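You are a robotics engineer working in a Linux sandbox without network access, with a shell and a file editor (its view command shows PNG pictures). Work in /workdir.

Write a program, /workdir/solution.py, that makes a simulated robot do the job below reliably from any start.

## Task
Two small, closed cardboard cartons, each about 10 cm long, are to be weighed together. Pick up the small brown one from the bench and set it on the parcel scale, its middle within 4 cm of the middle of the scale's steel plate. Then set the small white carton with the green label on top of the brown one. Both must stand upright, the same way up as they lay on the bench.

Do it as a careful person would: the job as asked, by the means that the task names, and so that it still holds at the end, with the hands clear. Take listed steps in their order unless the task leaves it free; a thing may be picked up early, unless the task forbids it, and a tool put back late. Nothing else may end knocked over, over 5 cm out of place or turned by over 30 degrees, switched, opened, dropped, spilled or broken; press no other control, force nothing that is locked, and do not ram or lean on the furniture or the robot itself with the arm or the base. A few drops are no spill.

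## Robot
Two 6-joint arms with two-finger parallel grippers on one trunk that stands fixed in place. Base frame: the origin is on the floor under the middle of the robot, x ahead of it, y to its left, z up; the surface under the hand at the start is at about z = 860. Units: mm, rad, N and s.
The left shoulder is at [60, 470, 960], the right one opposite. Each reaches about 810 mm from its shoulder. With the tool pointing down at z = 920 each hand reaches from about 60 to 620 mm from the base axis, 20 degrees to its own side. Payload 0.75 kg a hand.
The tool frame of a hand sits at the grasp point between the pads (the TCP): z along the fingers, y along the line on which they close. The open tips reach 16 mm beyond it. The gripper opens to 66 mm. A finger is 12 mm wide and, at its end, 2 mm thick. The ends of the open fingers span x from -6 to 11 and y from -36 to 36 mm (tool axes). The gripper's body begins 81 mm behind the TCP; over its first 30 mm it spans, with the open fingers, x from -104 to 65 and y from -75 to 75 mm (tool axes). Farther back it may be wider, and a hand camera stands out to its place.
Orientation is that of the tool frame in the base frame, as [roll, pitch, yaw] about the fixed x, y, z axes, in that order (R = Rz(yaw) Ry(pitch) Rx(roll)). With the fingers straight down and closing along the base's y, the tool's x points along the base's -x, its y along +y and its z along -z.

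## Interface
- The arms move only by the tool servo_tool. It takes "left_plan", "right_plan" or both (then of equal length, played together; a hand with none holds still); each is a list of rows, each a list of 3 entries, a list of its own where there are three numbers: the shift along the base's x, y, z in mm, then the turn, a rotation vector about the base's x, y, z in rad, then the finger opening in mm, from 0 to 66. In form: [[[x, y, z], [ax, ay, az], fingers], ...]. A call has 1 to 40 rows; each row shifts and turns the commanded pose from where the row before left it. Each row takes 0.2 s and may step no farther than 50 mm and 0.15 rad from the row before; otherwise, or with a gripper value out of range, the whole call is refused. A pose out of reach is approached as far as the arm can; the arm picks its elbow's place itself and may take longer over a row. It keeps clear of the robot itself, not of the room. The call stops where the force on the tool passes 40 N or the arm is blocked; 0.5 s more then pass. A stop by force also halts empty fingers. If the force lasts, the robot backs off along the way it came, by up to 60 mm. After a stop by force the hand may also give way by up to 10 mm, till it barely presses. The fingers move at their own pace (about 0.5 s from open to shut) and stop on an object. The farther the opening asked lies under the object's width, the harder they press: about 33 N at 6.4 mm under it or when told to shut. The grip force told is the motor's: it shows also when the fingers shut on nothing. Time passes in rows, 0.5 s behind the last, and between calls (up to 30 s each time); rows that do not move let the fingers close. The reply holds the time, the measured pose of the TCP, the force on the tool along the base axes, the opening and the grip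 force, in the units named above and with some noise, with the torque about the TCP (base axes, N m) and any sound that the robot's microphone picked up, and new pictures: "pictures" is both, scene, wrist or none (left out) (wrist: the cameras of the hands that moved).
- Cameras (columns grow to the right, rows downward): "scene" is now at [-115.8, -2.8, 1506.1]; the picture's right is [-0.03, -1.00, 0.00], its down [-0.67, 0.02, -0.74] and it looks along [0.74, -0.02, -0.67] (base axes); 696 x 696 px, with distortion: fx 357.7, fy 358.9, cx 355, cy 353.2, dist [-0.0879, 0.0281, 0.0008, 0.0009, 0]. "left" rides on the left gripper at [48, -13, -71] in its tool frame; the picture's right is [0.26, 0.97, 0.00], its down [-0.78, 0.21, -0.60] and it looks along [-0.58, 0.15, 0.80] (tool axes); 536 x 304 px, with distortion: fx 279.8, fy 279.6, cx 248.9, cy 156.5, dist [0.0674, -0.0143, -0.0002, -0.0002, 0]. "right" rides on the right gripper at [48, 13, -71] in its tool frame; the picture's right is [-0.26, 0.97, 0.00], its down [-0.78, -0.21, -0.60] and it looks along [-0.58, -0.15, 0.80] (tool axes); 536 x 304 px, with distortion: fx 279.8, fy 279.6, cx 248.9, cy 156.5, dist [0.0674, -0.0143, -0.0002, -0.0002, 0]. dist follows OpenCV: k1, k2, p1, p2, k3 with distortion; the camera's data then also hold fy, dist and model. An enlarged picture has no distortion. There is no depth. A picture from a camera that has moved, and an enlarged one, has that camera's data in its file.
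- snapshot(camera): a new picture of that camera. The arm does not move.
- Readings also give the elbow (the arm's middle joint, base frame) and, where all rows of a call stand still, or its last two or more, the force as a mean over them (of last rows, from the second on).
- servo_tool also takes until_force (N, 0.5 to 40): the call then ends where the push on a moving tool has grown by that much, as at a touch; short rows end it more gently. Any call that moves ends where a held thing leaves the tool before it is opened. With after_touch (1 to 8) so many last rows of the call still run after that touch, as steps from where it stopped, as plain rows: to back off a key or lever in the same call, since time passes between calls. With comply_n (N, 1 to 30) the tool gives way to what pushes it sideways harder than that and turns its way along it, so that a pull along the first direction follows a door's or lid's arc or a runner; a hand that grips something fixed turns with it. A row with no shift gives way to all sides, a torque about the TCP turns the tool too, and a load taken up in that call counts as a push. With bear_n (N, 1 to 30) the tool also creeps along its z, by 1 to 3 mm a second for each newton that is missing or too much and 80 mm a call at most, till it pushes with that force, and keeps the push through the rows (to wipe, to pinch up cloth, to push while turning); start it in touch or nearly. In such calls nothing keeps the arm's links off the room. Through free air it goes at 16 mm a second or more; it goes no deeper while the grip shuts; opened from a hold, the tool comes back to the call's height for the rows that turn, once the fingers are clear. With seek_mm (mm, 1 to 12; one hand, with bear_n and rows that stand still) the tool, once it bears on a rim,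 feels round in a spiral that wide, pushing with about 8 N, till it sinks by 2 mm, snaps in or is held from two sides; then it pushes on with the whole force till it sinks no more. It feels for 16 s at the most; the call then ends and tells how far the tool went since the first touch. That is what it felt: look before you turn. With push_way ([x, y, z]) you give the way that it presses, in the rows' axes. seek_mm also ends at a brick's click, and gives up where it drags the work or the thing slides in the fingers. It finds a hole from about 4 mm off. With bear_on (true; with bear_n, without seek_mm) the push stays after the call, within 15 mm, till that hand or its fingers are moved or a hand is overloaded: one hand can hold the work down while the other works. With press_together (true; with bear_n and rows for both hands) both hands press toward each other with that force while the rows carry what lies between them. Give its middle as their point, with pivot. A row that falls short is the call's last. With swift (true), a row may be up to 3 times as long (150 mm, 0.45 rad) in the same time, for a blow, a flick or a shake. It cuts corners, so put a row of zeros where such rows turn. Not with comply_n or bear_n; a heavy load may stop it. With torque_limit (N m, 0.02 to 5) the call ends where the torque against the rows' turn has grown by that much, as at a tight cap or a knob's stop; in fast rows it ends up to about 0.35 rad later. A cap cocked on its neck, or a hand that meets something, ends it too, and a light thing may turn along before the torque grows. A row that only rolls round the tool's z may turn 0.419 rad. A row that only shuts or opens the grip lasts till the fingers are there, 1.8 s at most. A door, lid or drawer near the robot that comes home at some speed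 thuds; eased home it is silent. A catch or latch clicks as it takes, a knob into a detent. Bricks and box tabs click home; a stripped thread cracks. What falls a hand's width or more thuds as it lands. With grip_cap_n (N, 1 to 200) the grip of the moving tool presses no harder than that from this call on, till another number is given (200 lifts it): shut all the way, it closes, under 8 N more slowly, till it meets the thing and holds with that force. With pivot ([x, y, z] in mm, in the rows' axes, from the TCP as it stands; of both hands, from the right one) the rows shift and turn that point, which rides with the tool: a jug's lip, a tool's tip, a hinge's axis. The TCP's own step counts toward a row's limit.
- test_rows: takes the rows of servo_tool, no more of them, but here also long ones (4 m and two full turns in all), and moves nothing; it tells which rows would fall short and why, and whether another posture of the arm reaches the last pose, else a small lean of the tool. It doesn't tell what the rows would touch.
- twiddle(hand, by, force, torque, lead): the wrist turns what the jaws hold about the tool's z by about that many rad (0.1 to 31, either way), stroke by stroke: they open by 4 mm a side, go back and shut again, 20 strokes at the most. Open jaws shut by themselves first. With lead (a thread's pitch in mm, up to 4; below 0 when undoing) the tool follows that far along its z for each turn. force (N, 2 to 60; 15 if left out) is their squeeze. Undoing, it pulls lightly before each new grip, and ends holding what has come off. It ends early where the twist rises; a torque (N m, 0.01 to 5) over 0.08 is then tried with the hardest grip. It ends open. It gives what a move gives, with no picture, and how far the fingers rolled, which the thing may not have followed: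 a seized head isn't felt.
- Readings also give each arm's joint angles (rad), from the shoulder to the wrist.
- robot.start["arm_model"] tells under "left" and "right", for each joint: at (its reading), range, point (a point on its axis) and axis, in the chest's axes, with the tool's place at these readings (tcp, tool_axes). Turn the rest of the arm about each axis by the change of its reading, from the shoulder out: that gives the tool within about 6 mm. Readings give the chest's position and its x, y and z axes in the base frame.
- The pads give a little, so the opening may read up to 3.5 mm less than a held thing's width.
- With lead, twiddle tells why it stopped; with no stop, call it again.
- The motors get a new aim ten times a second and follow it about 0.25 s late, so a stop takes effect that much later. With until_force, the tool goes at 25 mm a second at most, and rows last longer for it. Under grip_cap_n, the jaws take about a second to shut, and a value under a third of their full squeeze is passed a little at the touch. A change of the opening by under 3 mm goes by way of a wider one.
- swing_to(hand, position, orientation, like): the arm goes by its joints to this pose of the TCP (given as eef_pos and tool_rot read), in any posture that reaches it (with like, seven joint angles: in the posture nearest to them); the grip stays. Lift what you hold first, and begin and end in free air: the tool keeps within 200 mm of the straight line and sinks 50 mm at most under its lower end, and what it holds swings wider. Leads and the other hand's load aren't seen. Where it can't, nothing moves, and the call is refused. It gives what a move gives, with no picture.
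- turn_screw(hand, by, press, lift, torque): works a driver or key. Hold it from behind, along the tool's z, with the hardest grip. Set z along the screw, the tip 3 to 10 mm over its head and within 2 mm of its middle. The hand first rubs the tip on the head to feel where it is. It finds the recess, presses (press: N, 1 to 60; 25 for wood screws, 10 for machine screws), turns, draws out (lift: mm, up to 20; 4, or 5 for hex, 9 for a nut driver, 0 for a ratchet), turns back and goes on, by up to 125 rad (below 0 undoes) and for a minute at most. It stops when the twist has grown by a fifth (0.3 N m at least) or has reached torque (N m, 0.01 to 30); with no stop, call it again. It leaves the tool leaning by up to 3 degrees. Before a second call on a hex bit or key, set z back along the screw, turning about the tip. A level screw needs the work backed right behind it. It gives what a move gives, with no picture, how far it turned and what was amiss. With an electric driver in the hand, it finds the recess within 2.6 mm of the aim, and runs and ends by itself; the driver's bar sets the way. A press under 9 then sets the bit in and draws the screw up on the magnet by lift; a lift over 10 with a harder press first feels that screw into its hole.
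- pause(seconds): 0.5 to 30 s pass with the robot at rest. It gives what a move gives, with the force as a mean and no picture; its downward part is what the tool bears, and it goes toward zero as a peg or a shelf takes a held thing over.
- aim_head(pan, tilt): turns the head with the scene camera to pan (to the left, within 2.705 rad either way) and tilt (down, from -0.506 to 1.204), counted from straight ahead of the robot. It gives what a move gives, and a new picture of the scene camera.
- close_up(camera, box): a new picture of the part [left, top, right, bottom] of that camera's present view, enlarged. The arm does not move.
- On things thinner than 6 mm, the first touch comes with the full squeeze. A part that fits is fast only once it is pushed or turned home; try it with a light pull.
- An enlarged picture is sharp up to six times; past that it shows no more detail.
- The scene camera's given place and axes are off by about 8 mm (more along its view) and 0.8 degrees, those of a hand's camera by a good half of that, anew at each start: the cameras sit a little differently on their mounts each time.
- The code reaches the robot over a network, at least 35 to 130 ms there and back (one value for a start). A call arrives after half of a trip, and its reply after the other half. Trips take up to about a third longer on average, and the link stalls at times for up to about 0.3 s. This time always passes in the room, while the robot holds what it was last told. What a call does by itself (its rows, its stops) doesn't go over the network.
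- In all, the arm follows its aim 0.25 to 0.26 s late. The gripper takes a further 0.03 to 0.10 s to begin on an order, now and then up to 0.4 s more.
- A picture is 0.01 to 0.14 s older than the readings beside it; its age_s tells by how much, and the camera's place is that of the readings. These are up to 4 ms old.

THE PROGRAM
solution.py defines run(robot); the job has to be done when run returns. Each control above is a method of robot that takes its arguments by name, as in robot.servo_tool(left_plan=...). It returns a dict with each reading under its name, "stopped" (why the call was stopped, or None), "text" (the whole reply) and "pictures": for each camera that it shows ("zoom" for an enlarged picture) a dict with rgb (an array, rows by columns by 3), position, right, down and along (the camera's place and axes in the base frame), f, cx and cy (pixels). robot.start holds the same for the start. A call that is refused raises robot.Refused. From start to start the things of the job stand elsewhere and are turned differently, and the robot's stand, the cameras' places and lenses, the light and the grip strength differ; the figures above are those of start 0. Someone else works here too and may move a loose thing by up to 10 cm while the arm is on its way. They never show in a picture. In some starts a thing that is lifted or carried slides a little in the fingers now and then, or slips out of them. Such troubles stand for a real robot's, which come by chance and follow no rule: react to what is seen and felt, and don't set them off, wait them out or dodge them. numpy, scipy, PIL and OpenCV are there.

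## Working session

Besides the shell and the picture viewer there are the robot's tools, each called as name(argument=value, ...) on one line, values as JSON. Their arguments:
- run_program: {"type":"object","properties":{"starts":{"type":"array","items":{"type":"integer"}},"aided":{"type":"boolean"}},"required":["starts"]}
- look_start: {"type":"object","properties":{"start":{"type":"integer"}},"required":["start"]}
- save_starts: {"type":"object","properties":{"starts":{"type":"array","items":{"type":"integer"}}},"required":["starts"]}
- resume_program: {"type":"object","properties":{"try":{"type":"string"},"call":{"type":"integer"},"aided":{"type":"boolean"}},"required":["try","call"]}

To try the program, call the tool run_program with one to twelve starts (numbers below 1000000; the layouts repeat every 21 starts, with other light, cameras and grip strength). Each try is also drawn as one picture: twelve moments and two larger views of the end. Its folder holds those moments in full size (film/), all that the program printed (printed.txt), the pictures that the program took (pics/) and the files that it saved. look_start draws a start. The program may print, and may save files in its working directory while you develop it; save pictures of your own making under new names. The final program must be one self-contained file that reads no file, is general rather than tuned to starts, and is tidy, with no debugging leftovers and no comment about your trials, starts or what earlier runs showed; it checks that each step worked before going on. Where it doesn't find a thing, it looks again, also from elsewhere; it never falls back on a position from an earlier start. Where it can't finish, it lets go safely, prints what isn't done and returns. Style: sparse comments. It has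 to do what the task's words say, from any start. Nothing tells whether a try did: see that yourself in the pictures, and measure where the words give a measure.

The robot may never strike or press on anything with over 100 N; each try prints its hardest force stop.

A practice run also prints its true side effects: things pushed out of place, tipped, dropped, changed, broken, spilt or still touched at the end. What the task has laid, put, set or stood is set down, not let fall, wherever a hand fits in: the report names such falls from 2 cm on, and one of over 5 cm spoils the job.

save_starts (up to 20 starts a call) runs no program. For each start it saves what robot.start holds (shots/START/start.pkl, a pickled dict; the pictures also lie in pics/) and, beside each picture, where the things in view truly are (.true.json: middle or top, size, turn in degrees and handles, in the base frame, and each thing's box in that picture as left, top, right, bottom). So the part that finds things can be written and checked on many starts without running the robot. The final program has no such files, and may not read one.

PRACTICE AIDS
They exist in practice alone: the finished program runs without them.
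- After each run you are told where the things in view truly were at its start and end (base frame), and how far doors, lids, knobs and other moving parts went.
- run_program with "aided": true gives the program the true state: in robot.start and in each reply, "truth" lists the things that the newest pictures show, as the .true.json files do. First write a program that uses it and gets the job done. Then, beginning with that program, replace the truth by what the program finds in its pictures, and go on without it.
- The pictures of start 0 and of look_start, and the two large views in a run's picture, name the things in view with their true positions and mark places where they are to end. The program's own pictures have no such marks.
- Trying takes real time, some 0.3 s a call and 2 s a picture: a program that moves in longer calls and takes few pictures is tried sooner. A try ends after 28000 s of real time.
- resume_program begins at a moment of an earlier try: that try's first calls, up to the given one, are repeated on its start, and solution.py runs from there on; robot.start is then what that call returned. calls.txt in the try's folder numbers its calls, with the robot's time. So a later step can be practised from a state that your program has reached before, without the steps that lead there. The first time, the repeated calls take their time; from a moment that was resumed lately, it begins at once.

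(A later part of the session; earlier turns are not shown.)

View /workdir/work/m0.png

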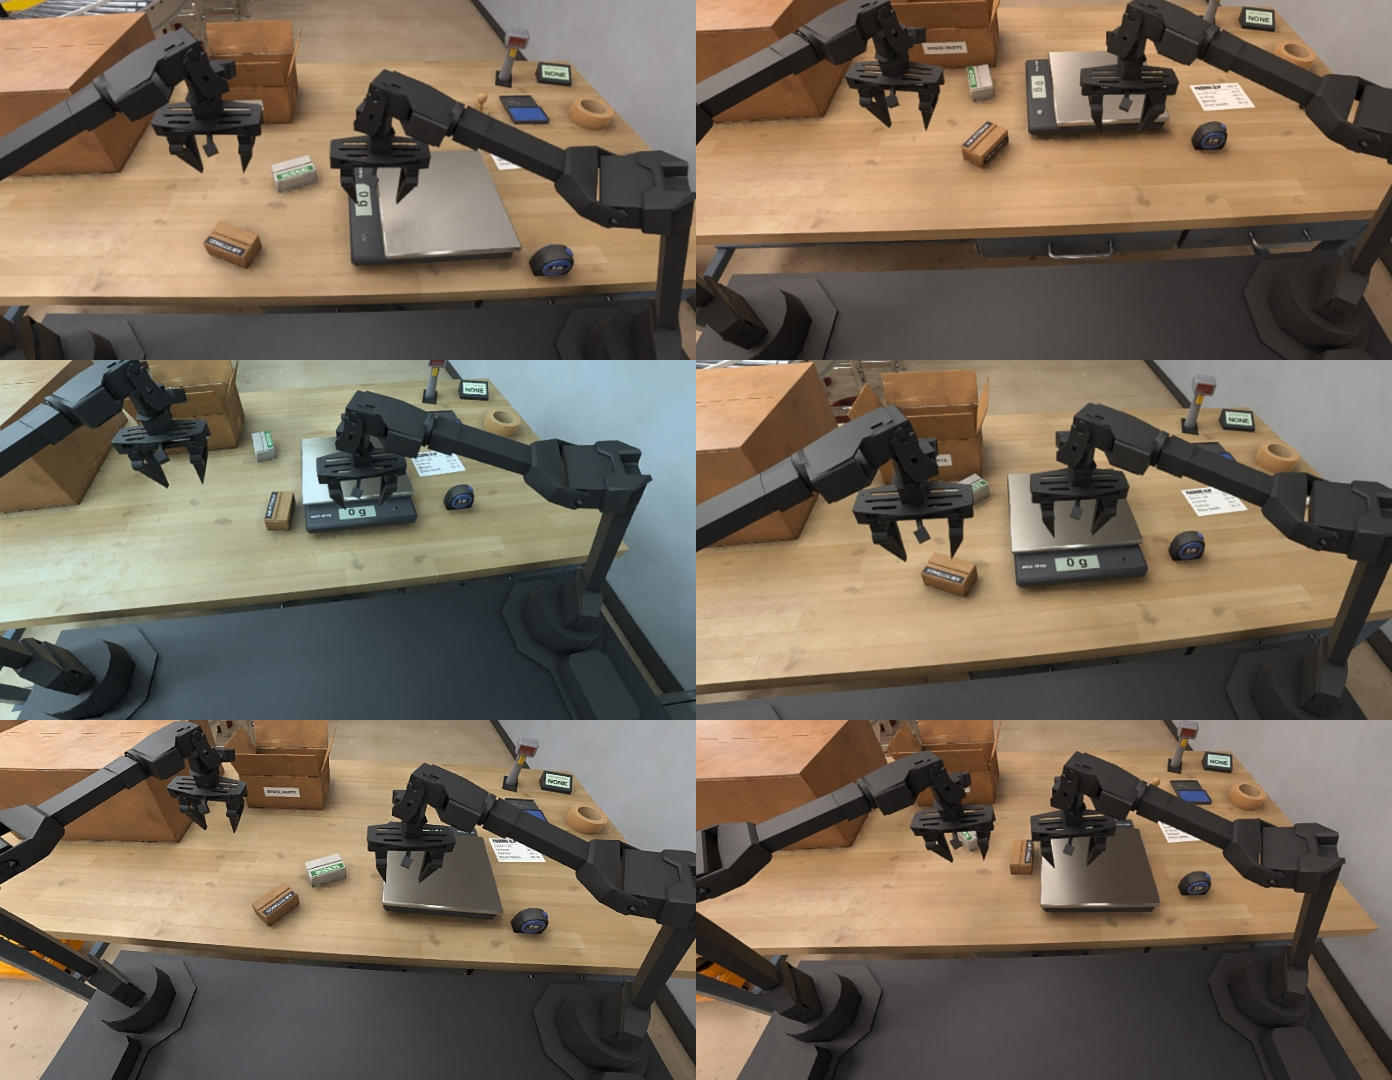

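View /workdir/work/m1.png

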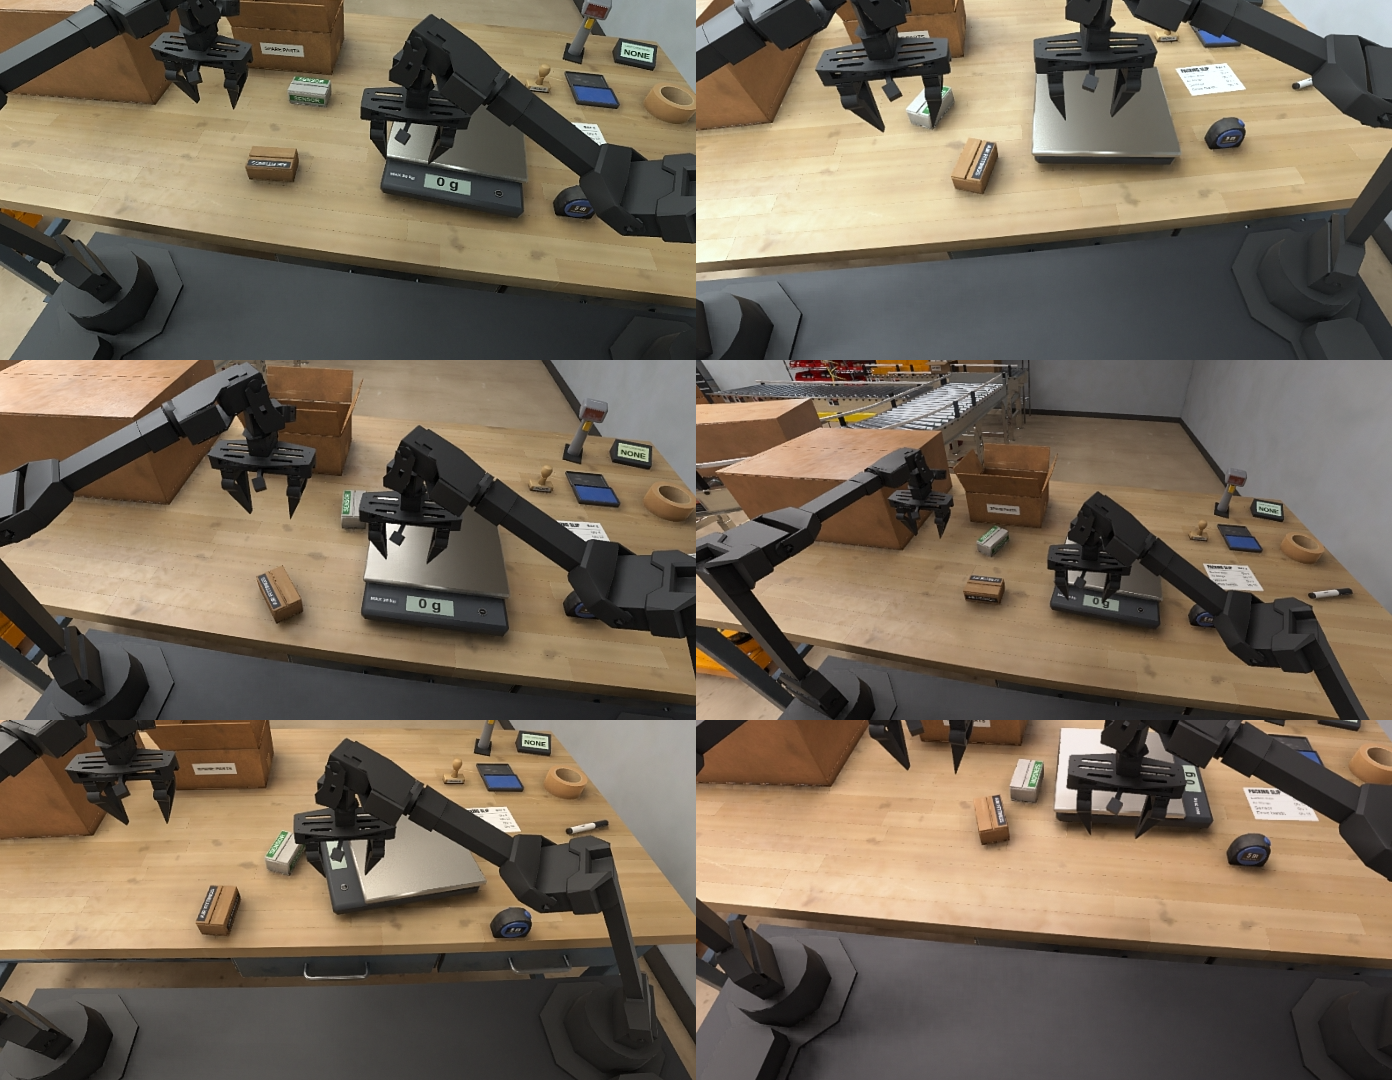

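View /workdir/work/m2.png

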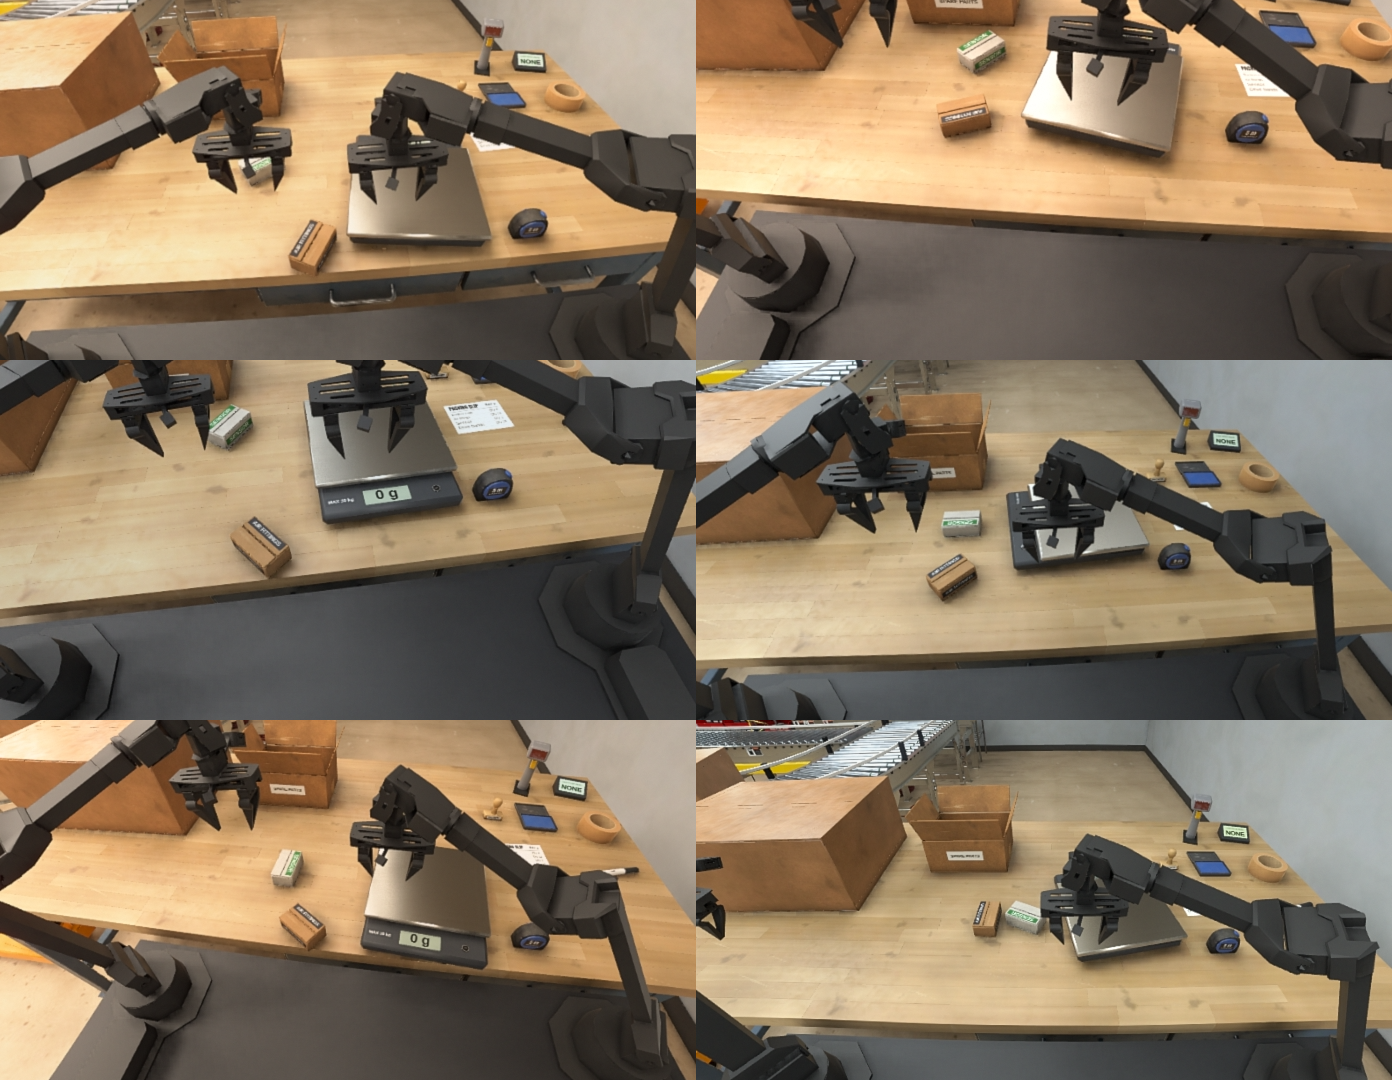

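View /workdir/work/m3.png

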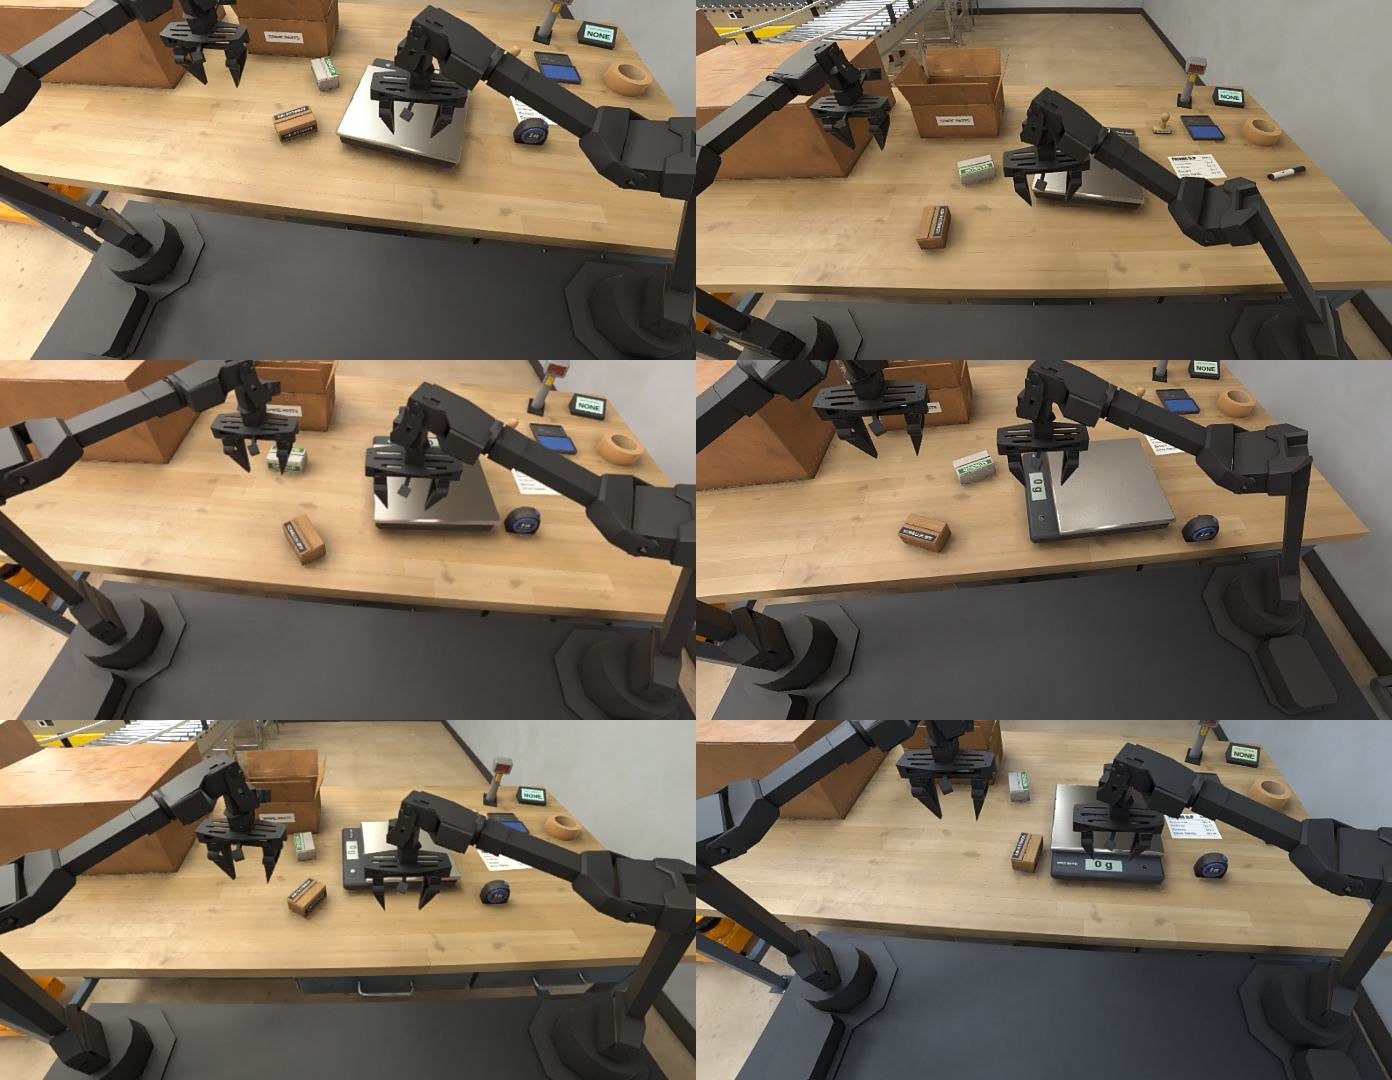

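```bash
cd /workdir; cat > work/a2.py <<'E'
import pickle, json, numpy as np, cv2
for i in range(21):
    t=json.load(open(f'shots/{i}/pics/000_scene.true.json'))['things']
    c=[x for x in t if x['name']=='spares carton']; p=[x for x in t if 'top' in x][0]
    def rr(q):
        o=[]
        for S in ([60,470],[60,-470]):
            d=np.array(q.get('centre',q.get('top'))[:2])-S
            a=(q['yaw']-np.degrees(np.arctan2(d[1],d[0]))+90)%180-90
            o.append('%4.0f/%3.0f'%(np.hypot(*d),a))
        return ' '.join(o)
    print('%2d'%i,'brown',rr(c[0]),'| white',rr(c[1]),'| plate',rr(p), '| sep %.0f'%np.hypot(*(np.array(c[0]['centre'])-c[1]['centre'])[:2]))
# rectified top views
def proj(p,P):
    R=np.array([p['right'],p['down'],p['along']]); q=(P-p['position'])@R.T
    x=q[...,0]/q[...,2]; y=q[...,1]/q[...,2]; k=p['dist']; r=x*x+y*y; d=1+k[0]*r+k[1]*r*r
    return x*d*p['f']+p['cx'], y*d*p['fy']+p['cy']
ims=[]
for i in (0,9,17,1,38,16):
    p=pickle.load(open(f'shots/{i}/start.pkl','rb'))['pictures']['scene']
    X,Y=np.meshgrid(np.arange(1100,50,-3.),np.arange(900,-700,-3.),indexing='ij')
    u,v=proj(p,np.stack([X,Y,X*0+860],-1))
    im=cv2.remap(p['rgb'][...,::-1],u.astype('f4'),v.astype('f4'),1).copy()
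    for x in range(200,1100,200): cv2.line(im,(0,(1100-x)//3),(600,(1100-x)//3),(0,255,0),1); cv2.putText(im,str(x),(0,(1100-x)//3),0,.4,(0,255,255))
    for y in range(-600,900,200): cv2.line(im,((900-y)//3,0),((900-y)//3,400),(0,255,0),1); cv2.putText(im,str(y),((900-y)//3,10),0,.4,(0,255,255))
    ims.append(im)
cv2.imwrite('work/m.png',np.vstack([np.hstack(ims[j*2:j*2+2]) for j in range(3)]))
E
python work/a2.py
```

```text
 0 brown  334/-68  750/ -3 | white  557/-32  748/ 57 | plate  750/ 64  431/-38 | sep 228
 1 brown  528/  8  709/ 90 | white  699/ 39  877/-33 | plate  861/ 51  642/-25 | sep 229
 2 brown  508/ 36  685/-67 | white  706/ 37  907/-33 | plate  741/-41  613/ 52 | sep 286
 3 brown  472/-68  678/  3 | white  694/-20  817/ 84 | plate  784/-38  577/ 56 | sep 264
 4 brown  352/  4  738/ 70 | white  516/-21  694/ 58 | plate  760/-32  473/ 51 | sep 164
 5 brown  571/ 43  660/-56 | white  555/ 64  850/-17 | plate  698/-31  474/ 44 | sep 190
 6 brown  369/-54  805/ 27 | white  604/-71  913/ 36 | plate  748/-43  583/ 48 | sep 252
 7 brown  489/ 35  615/-81 | white  553/  5  799/-81 | plate  775/-38  482/ 48 | sep 209
 8 brown  345/ 85  726/-33 | white  629/ 42  769/-42 | plate  695/-36  553/ 47 | sep 298
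 9 brown  401/-58  813/ 26 | white  575/ -4  951/-76 | plate  741/-48  637/ 47 | sep 210
10 brown  345/ 34  770/-75 | white  552/ 19  737/-73 | plate  761/ 66  525/-26 | sep 207
11 brown  476/ 55  760/-41 | white  615/ 30  786/-53 | plate  767/ 47  671/-34 | sep 141
12 brown  476/ 33  577/ 87 | white  561/-26  818/ 70 | plate  733/-36  465/ 43 | sep 282
13 brown  419/-33  772/ 47 | white  594/-16  879/ 87 | plate  682/-51  582/ 33 | sep 201
14 brown  403/-79  620/-32 | white  601/-10  855/-88 | plate  744/-34  554/ 54 | sep 348
15 brown  415/ -8  742/ 67 | white  563/-60  834/ 37 | plate  774/ 57  600/-29 | sep 179
16 brown  342/-68  677/-19 | white  415/ 26  823/-67 | plate  673/-34  491/ 39 | sep 199
17 brown  515/ 31  789/-59 | white  584/-73  704/ 13 | plate  778/-24  536/ 67 | sep 108
18 brown  429/-26  798/ 59 | white  629/ 51  883/-24 | plate  664/-50  607/ 35 | sep 210
19 brown  347/ 39  796/-65 | white  556/-42  831/ 55 | plate  771/-50  601/ 45 | sep 214
20 brown  398/ 88  671/-33 | white  550/-71  881/ 31 | plate  743/-32  548/ 56 | sep 278
```

View /workdir/work/m.png

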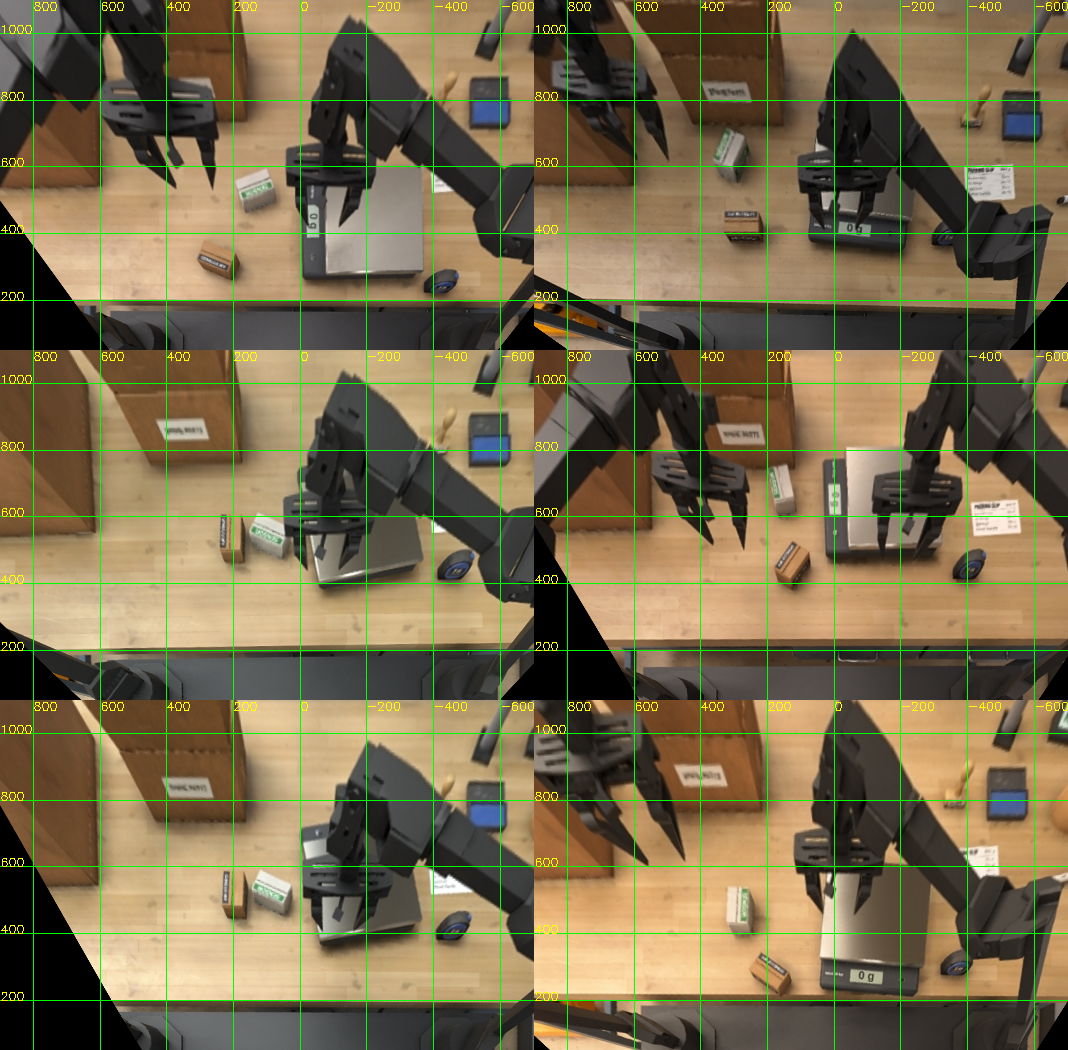

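```bash
cd /workdir; cat > solution.py <<'E'
import numpy as np, pickle, cv2
from scipy.spatial.transform import Rotation as Rot
LOG=[]
def pose(r,h): return np.array(r[h+'_eef_pos']), Rot.from_euler('xyz',r[h+'_tool_rot']).as_matrix()
DOWN=np.diag([-1.,1,-1])
def rows(p0,R0,p1,R1,g,n=None):
    rv=Rot.from_matrix(R1@R0.T).as_rotvec(); d=p1-p0
    n=n or max(1,int(np.ceil(max(np.linalg.norm(d)/35,np.linalg.norm(rv)/.12))))
    return [[list(map(float,d/n)),list(map(float,rv/n)),g]]*n
def proj(p,P):
    R=np.array([p['right'],p['down'],p['along']]); q=(np.array(P)-p['position'])@R.T
    x=q[...,0]/q[...,2]; y=q[...,1]/q[...,2]; k=p['dist']; r=x*x+y*y; d=1+k[0]*r+k[1]*r*r
    return x*d*p['f']+p['cx'], y*d*p['fy']+p['cy']
def run(robot):
    s=robot.start
    def show(t,r):
        print(t,r['clock'],r['stopped'],r['left_eef_pos'],r['left_tool_rot'],r['left_contact_force'],r['left_joint angles']); LOG.append((t,r)); return r
    a=rows(*pose(s,'left'),np.array([230,520,1080.]),DOWN,66,14)
    b=rows(*pose(s,'right'),np.array([230,-520,1080.]),DOWN,66,14)
    r=show('park',robot.servo_tool(left_plan=a,right_plan=b,pictures='scene'))
    print(r['text']); print(r.keys())
    p=r['pictures']['scene']
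    for t in r['truth'] if isinstance(r['truth'],list) else r['truth']['things']:
        if t['name']=='spares carton':
            u,v=proj(p,t['centre']); z=robot.close_up(camera='scene',box=[int(u-58),int(v-58),int(u+58),int(v+58)]); LOG.append(('cu',z))
            print({k:(v.shape if k=='rgb' else v) for k,v in z['pictures']['zoom'].items()})
    z=robot.close_up(camera='scene',box=[180,280,560,520]); LOG.append(('cu',z)); print({k:(v.shape if k=='rgb' else v) for k,v in z['pictures']['zoom'].items()}); print(z['text'])
    Z=[[[0,0,0],[0,0,0],66]]
    r=show('go',robot.servo_tool(left_plan=rows(*pose(r,'left'),np.array([330,200,1000.]),DOWN,66)))
    for i in range(2): r=show('still',robot.servo_tool(left_plan=Z*2))
    for d in ([2,0,0],[2,0,0],[2,0,0],[-2,0,0],[-2,0,0],[-2,0,0],[0,2,0],[0,2,0],[0,2,0],[0,-2,0],[0,-2,0],[0,-2,0],[0,0,-3],[0,0,-3],[0,0,3],[0,0,3],[0,0,3],[0,0,3]):
        r=show(str(d),robot.servo_tool(left_plan=[[d,[0,0,0],66]]))
    print(robot.test_rows(left_plan=[[[500,0,0],[0,0,0],66]])['text'])
    R=Rot.from_euler('z',np.pi/2).as_matrix()@DOWN
    r=show('side',robot.servo_tool(left_plan=rows(*pose(r,'left'),np.array([330,100,1100.]),R,66),pictures='both'))
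    u,v=proj(r['pictures']['scene'],[330,100,1170.]); z=robot.close_up(camera='scene',box=[int(u-110),int(v-110),int(u+110),int(v+110)]); LOG.append(('cu',z))
    z=robot.close_up(camera='left',box=[100,40,400,240]); LOG.append(('cu',z)); print({k:(v.shape if k=='rgb' else v) for k,v in z['pictures']['zoom'].items()})
    pickle.dump(LOG,open('log.pkl','wb'))
E
```

```text
(no output)
```

run_program(starts=[0], aided=true)

```text
start 0: the program ran to its end; ended at 26 s after 29 calls; force stops 0; side effects: none; picture: runs/003_start0/film.png
truly, at the start (base frame, mm): spares carton middle [302.0, 240.0, 882.0], turned 68.0 degrees; parcel scale top [396.0, -200.0, 916.0], turned -179.0 degrees; spares carton middle [503.0, 133.0, 882.0], turned 111.0 degrees; tare key middle [302.0, -34.0, 900.0], slid to -0.0 (shut 0.0, open 2.0); parcel scale middle [395.0, -168.0, 888.0], turned -179.0 degrees; label drawer middle [379.0, -40.0, 723.0], slid to 0.0 (shut 0.0, open 360.0); tape measure middle [239.0, -400.0, 893.0], turned -90.0 degrees; front carton flap middle [714.0, 300.0, 1038.0], turned to 112.0 degrees (shut 0.0, open 112.0)
truly, at the end (base frame, mm): spares carton middle [302.0, 240.0, 882.0], turned 68.0 degrees; parcel scale top [396.0, -200.0, 916.0], turned -179.0 degrees; spares carton middle [503.0, 133.0, 882.0], turned 111.0 degrees; tape measure middle [239.0, -400.0, 893.0], turned -90.0 degrees; tare key middle [302.0, -34.0, 900.0], slid to -0.0 (shut 0.0, open 2.0); parcel scale middle [395.0, -168.0, 888.0], turned -179.0 degrees; tape drawer middle [378.0, -520.0, 723.0], slid to 0.0 (shut 0.0, open 360.0); label drawer middle [379.0, -40.0, 723.0], slid to 0.0 (shut 0.0, open 360.0); packing slip middle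 [580.0, -460.0, 860.0]; marker pen middle [540.0, -730.0, 869.0], turned -75.0 degrees; front carton flap middle [714.0, 300.0, 1038.0], turned to 112.0 degrees (shut 0.0, open 112.0)
truly, parts that move: tare key slides from 0 (shut) to 2 (open) mm: -0 at the start, -0 to -0 on the way, -0 at the end; label drawer slides from 0 (shut) to 360 (open) mm: 0 at the start, 0 to 0 on the way, 0 at the end; front carton flap turns from 0 (shut) to 112 (open) degrees: 112 at the start, 112 to 112 on the way, 112 at the end; tape drawer slides from 0 (shut) to 360 (open) mm: 0 at the start, 0 to 0 on the way, 0 at the end
, 1.391, 0.789]
[-2, 0, 0] 11.2 None [332.3, 201.9, 999.5] [3.131, 0.011, -3.14] [-4.7, 5.7, -0.4] [0.785, 0.093, 0.0, 1.658, -0.016, 1.391, 0.789]
[-2, 0, 0] 11.9 None [331.6, 201.3, 999.7] [3.131, 0.011, -3.14] [0.9, -0.2, 3.2] [0.787, 0.093, 0.0, 1.658, -0.016, 1.391, 0.791]
[-2, 0, 0] 12.7 None [330.7, 201.6, 998.1] [3.128, 0.009, -3.14] [6.0, -4.9, 4.3] [0.789, 0.093, 0.0, 1.663, -0.016, 1.389, 0.792]
[0, 2, 0] 13.4 None [330.1, 202.1, 996.8] [3.126, 0.007, -3.14] [5.7, -6.3, 4.6] [0.789, 0.093, 0.0, 1.669, -0.016, 1.388, 0.792]
[0, 2, 0] 14.2 None [330.1, 202.8, 996.0] [3.124, 0.005, -3.14] [7.1, -8.4, 4.7] [0.787, 0.093, 0.0, 1.67, -0.016, 1.388, 0.791]
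[0, 2, 0] 14.9 None [329.2, 204.6, 993.3] [3.121, 0.0, -3.14] [8.3, -10.4, 3.4] [0.785, 0.093, 0.0, 1.679, -0.016, 1.384, 0.789]
[0, -2, 0] 15.7 None [329.2, 204.7, 993.3] [3.121, 0.0, -3.14] [5.1, -6.1, -0.1] [0.785, 0.093, 0.0, 1.681, -0.016, 1.384, 0.789]
[0, -2, 0] 16.4 None [329.2, 204.6, 993.4] [3.121, 0.0, -3.14] [-3.7, 3.7, -4.3] [0.785, 0.093, 0.0, 1.681, -0.016, 1.384, 0.789]
[0, -2, 0] 17.2 None [329.7, 202.9, 995.3] [3.125, 0.005, -3.14] [-4.2, 5.6, -5.6] [0.789, 0.093, 0.0, 1.674, -0.016, 1.384, 0.792]
[0, 0, -3] 18.0 None [330.0, 202.0, 995.1] [3.127, 0.009, -3.14] [3.3, -2.1, 3.4] [0.789, 0.093, 0.0, 1.674, -0.016, 1.379, 0.792]
[0, 0, -3] 18.7 None [330.0, 201.8, 993.5] [3.13, 0.01, -3.14] [4.5, -4.5, 5.8] [0.791, 0.093, 0.0, 1.681, -0.016, 1.37, 0.794]
[0, 0, 3] 19.5 None [329.8, 202.0, 993.4] [3.13, 0.01, -3.14] [0.8, -0.1, -1.7] [0.791, 0.093, 0.0, 1.681, -0.016, 1.372, 0.794]
[0, 0, 3] 20.2 None [328.7, 202.7, 993.7] [3.124, 0.004, 3.141] [-4.5, 4.6, -6.8] [0.791, 0.093, 0.0, 1.679, -0.016, 1.381, 0.794]
[0, 0, 3] 21.0 None [329.0, 202.2, 996.5] [3.124, 0.005, 3.141] [-4.0, 5.0, -7.1] [0.791, 0.093, 0.0, 1.67, -0.016, 1.389, 0.794]
[0, 0, 3] 21.8 None [328.7, 202.2, 999.0] [3.122, 0.004, 3.141] [-4.5, 3.9, -6.5] [0.792, 0.093, 0.0, 1.662, -0.016, 1.4, 0.794]
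left hand would fall short: row 1 (row 1: the arm is stretched; short by 282.0 mm and 0.0 rad; no clear posture reaches the last pose from here)
side 25.1 None [332.3, 99.7, 1104.7] [-3.134, 0.026, -1.574] [-11.1, 16.9, -12.4] [0.946, 0.428, 0.0, 0.817, -0.023, 1.913, 2.505]
{'position': array([ 344. ,   48.8, 1175.4]), 'right': array([-0.9672, -0.2537, -0.0134]), 'down': array([-0.208 ,  0.7603,  0.6155]), 'along': array([-0.146 ,  0.598 , -0.7881]), 'f': 432.2, 'cx': 266.2, 'cy': 177.9, 'age_s': 0.048, 'rgb': (306, 536, 3)}
```

```bash
cd /workdir; ls runs/003_start0 runs/003_start0/pics; cut -c1-260 runs/003_start0/printed.txt | head -46; cat runs/003_start0/calls.txt | head -5
```

```text
runs/003_start0:
calls.txt
film
film.png
log.pkl
pics
printed.txt
solution.py

runs/003_start0/pics:
000_left.json
000_left.png
000_right.json
000_right.png
000_scene.json
000_scene.png
001_scene.json
001_scene.png
002_zoom.json
002_zoom.png
003_zoom.json
003_zoom.png
004_zoom.json
004_zoom.png
030_left.json
030_left.png
030_scene.json
030_scene.png
031_zoom.json
031_zoom.png
032_zoom.json
032_zoom.png
park 3.4 None [229.4, 520.6, 1082.3] [-3.126, -0.012, -3.142] [8.5, 2.5, 6.6] [-0.302, -0.59, 0.0, 2.028, 0.01, 1.719, -0.3]
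clock: 3.4
left_eef_pos: [229.4, 520.6, 1082.3]
left_tool_rot: [-3.126, -0.012, -3.142]
left_contact_force: [8.5, 2.5, 6.6]
left_wrist_torque: [-0.04, 0.42, 0.05]
left_finger_gap: 65.8
left_finger_force: 0.0
left_joint angles: [-0.302, -0.59, 0.0, 2.028, 0.01, 1.719, -0.3]
left_elbow: [-51.3, 434.3, 1241.4]
right_eef_pos: [229.1, -520.4, 1086.5]
right_tool_rot: [3.126, -0.002, -3.138]
right_contact_force: [-3.6, 1.6, -7.9]
right_wrist_torque: [-0.2, -0.39, 0.0]
right_finger_gap: 65.9
right_finger_force: 0.0
right_joint angles: [-0.305, -0.595, 0.0, 2.018, 0.016, 1.726, -0.307]
right_elbow: [-54.3, -433.9, 1242.4]
left joints allow a turn about the tool's z of: [2.618, -3.316]
right joints allow a turn about the tool's z of: [3.316, -2.618]
chest position: [0.2, 0.1, 960.1]
chest axes: [[1.0, 0.0, 0.0], [0.0, 1.0, 0.0], [0.0, 0.0, 1.0]]
head pan, tilt: [-0.03, 0.737]
dict_keys(['stopped', 'text', 'clock', 'left_eef_pos', 'left_tool_rot', 'left_contact_force', 'left_wrist_torque', 'left_finger_gap', 'left_finger_force', 'left_joint angles', 'left_elbow', 'right_eef_pos', 'right_tool_rot', 'right_contact_force', 'right_wrist
{'position': array([-115.8,   -2.8, 1506.1]), 'right': array([-0.0305, -0.9995,  0.    ]), 'down': array([-0.671 ,  0.0205, -0.7412]), 'along': array([ 0.7408, -0.0226, -0.6713]), 'f': 2031.3, 'cx': 1078.0, 'cy': -181.4, 'age_s': 0.052, 'rgb': (696, 696, 3)}
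{'position': array([-115.8,   -2.8, 1506.1]), 'right': array([-0.0305, -0.9995,  0.    ]), 'down': array([-0.671 ,  0.0205, -0.7412]), 'along': array([ 0.7408, -0.0226, -0.6713]), 'f': 2113.5, 'cx': 731.3, 'cy': 229.7, 'age_s': 0.032, 'rgb': (696, 696, 3)}
{'position': array([-115.8,   -2.8, 1506.1]), 'right': array([-0.0305, -0.9995,  0.    ]), 'down': array([-0.671 ,  0.0205, -0.7412]), 'along': array([ 0.7408, -0.0226, -0.6713]), 'f': 629.9, 'cx': 320.0, 'cy': 261.9, 'age_s': 0.036, 'rgb': (696, 696, 3)}
1.76 times; it has an f, cx and cy of its own
go 6.2 None [325.6, 202.9, 1001.3] [3.129, 0.009, -3.14] [-8.0, 9.5, -3.0] [0.796, 0.075, 0.0, 1.676, -0.014, 1.393, 0.799]
still 7.2 None [326.6, 201.5, 1001.0] [3.129, 0.011, -3.14] [-8.5, 10.0, -2.1] [0.798, 0.08, 0.0, 1.67, -0.014, 1.393, 0.801]
still 8.1 None [326.8, 201.3, 1001.1] [3.131, 0.011, -3.14] [-7.5, 9.4, -2.2] [0.798, 0.08, 0.0, 1.669, -0.016, 1.393, 0.801]
[2, 0, 0] 8.9 None [327.4, 200.8, 1000.5] [3.129, 0.011, -3.14] [-10.3, 8.7, -3.2] [0.796, 0.084, 0.0, 1.667, -0.016, 1.393, 0.799]
[2, 0, 0] 9.7 None [328.9, 201.5, 999.9] [3.129, 0.011, -3.14] [-9.2, 9.0, -2.3] [0.792, 0.087, 0.0, 1.665, -0.016, 1.391, 0.796]
[2, 0, 0] 10.4 None [332.0, 202.1, 999.2] [3.129, 0.011, -3.14] [-10.1, 8.7, -3.4] [0.785, 0.093, 0.0, 1.66, -0.016, 1.391, 0.789]
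[-2, 0, 0] 11.2 None [332.3, 201.9, 999.5] [3.131, 0.011, -3.14] [-4.7, 5.7, -0.4] [0.785, 0.093, 0.0, 1.658, -0.016, 1.391, 0.789]
[-2, 0, 0] 11.9 None [331.6, 201.3, 999.7] [3.131, 0.011, -3.14] [0.9, -0.2, 3.2] [0.787, 0.093, 0.0, 1.658, -0.016, 1.391, 0.791]
[-2, 0, 0] 12.7 None [330.7, 201.6, 998.1] [3.128, 0.009, -3.14] [6.0, -4.9, 4.3] [0.789, 0.093, 0.0, 1.663, -0.016, 1.389, 0.792]
[0, 2, 0] 13.4 None [330.1, 202.1, 996.8] [3.126, 0.007, -3.14] [5.7, -6.3, 4.6] [0.789, 0.093, 0.0, 1.669, -0.016, 1.388, 0.792]
[0, 2, 0] 14.2 None [330.1, 202.8, 996.0] [3.124, 0.005, -3.14] [7.1, -8.4, 4.7] [0.787, 0.093, 0.0, 1.67, -0.016, 1.388, 0.791]
[0, 2, 0] 14.9 None [329.2, 204.6, 993.3] [3.121, 0.0, -3.14] [8.3, -10.4, 3.4] [0.785, 0.093, 0.0, 1.679, -0.016, 1.384, 0.789]
[0, -2, 0] 15.7 None [329.2, 204.7, 993.3] [3.121, 0.0, -3.14] [5.1, -6.1, -0.1] [0.785, 0.093, 0.0, 1.681, -0.016, 1.384, 0.789]
[0, -2, 0] 16.4 None [329.2, 204.6, 993.4] [3.121, 0.0, -3.14] [-3.7, 3.7, -4.3] [0.785, 0.093, 0.0, 1.681, -0.016, 1.384, 0.789]
[0, -2, 0] 17.2 None [329.7, 202.9, 995.3] [3.125, 0.005, -3.14] [-4.2, 5.6, -5.6] [0.789, 0.093, 0.0, 1.674, -0.016, 1.384, 0.792]
[0, 0, -3] 18.0 None [330.0, 202.0, 995.1] [3.127, 0.009, -3.14] [3.3, -2.1, 3.4] [0.789, 0.093, 0.0, 1.674, -0.016, 1.379, 0.792]
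[0, 0, -3] 18.7 None [330.0, 201.8, 993.5] [3.13, 0.01, -3.14] [4.5, -4.5, 5.8] [0.791, 0.093, 0.0, 1.681, -0.016, 1.37, 0.794]
[0, 0, 3] 19.5 None [329.8, 202.0, 993.4] [3.13, 0.01, -3.14] [0.8, -0.1, -1.7] [0.791, 0.093, 0.0, 1.681, -0.016, 1.372, 0.794]
1 3.4 s servo_tool
2 3.5 s close_up
3 3.6 s close_up
4 3.6 s close_up
5 6.2 s servo_tool
```

```bash
cd /workdir; python -c "
import cv2,numpy as np
d='runs/003_start0/pics/'
a=[cv2.imread(d+n+'.png') for n in ('002_zoom','003_zoom','001_scene','031_zoom')]
cv2.imwrite('work/m.png',np.vstack([np.hstack(a[:2]),np.hstack(a[2:])]))
"
```

```text
(no output)
```

View /workdir/work/m.png

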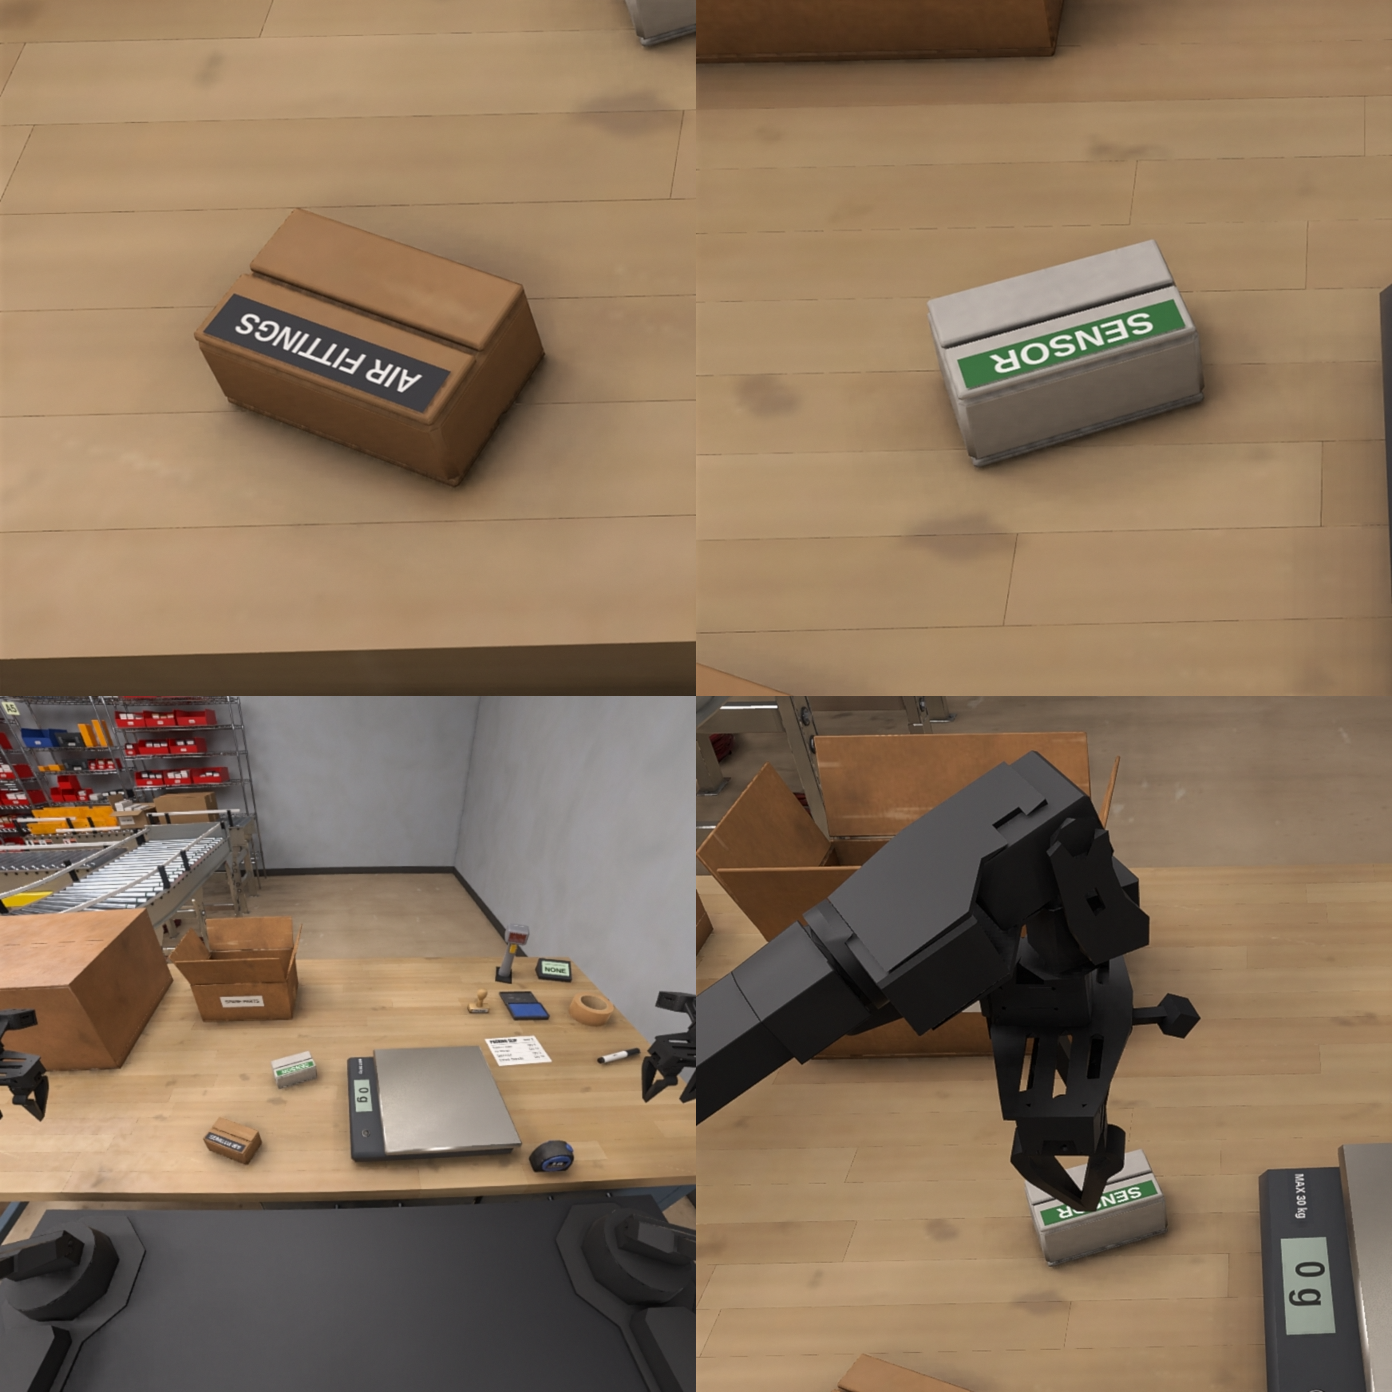

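```bash
cd /workdir
cat > work/kin.py <<'E'
import numpy as np, pickle
from scipy.spatial.transform import Rotation as Rot
def fk(m,q):
    R=np.eye(3); t=np.zeros(3)
    for a,p,d in zip(m['axis'],m['point'],np.array(q)-m['at']):
        Q=Rot.from_rotvec(np.array(a)*d).as_matrix(); t=t+R@(p-Q@p); R=R@Q
    return R@m['tcp']+t+[0,0,960], R@np.array(m['tool_axes']).T
def ik(side,p,R):
    S=np.array([60,470*side,960.]); W=p-200*R[...,2]-S
    az=np.arctan2(W[...,1],W[...,0]); r=np.hypot(W[...,0],W[...,1]); d=np.hypot(r,W[...,2])
    a,b=305.94,300.
    bend=np.arccos(np.clip((d*d-a*a-b*b)/(2*a*b),-1,1))
    up=np.arctan2(r,W[...,2])-np.arctan2(b*np.sin(bend),a+b*np.cos(bend))
    f=up+bend
    ex=np.stack([np.sin(f)*np.cos(az),np.sin(f)*np.sin(az),np.cos(f)],-1)
    ey=np.stack([-np.sin(az),np.cos(az),0*az],-1); ez=np.cross(ex,ey)
    z=R[...,2]; dot=lambda u,v:(u*v).sum(-1)
    pitch=np.arccos(np.clip(dot(z,ex),-1,1)); roll=np.arctan2(dot(z,ey),-dot(z,ez))
    spin=np.arctan2(dot(R[...,1],ex),-dot(R[...,0],ex))
    return np.stack([-side*az,up-.1974,0*az,bend+.1974,roll,pitch,spin],-1),d
if __name__=='__main__':
    s=pickle.load(open('shots/0/start.pkl','rb'))
    np.set_printoptions(precision=3,suppress=True)
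    for h,side in(('left',1),('right',-1)):
        m=s['arm_model'][h]
        for q in ([.5,.3,0,1.2,.4,1.1,.7],[-.2,.9,0,.5,-.6,.9,-2.5]):
            print(h,q,ik(side,*fk(m,q))[0])
E
python work/kin.py
```

```text
left [0.5, 0.3, 0, 1.2, 0.4, 1.1, 0.7] [ 0.5    0.298 -0.     1.202 -0.399  1.099 -0.701]
left [-0.2, 0.9, 0, 0.5, -0.6, 0.9, -2.5] [-0.2    0.897  0.     0.504  0.6    0.9    2.499]
right [0.5, 0.3, 0, 1.2, 0.4, 1.1, 0.7] [0.5   0.298 0.    1.203 0.4   1.099 0.701]
right [-0.2, 0.9, 0, 0.5, -0.6, 0.9, -2.5] [-0.2    0.898 -0.     0.502 -0.599  0.901 -2.5  ]
```

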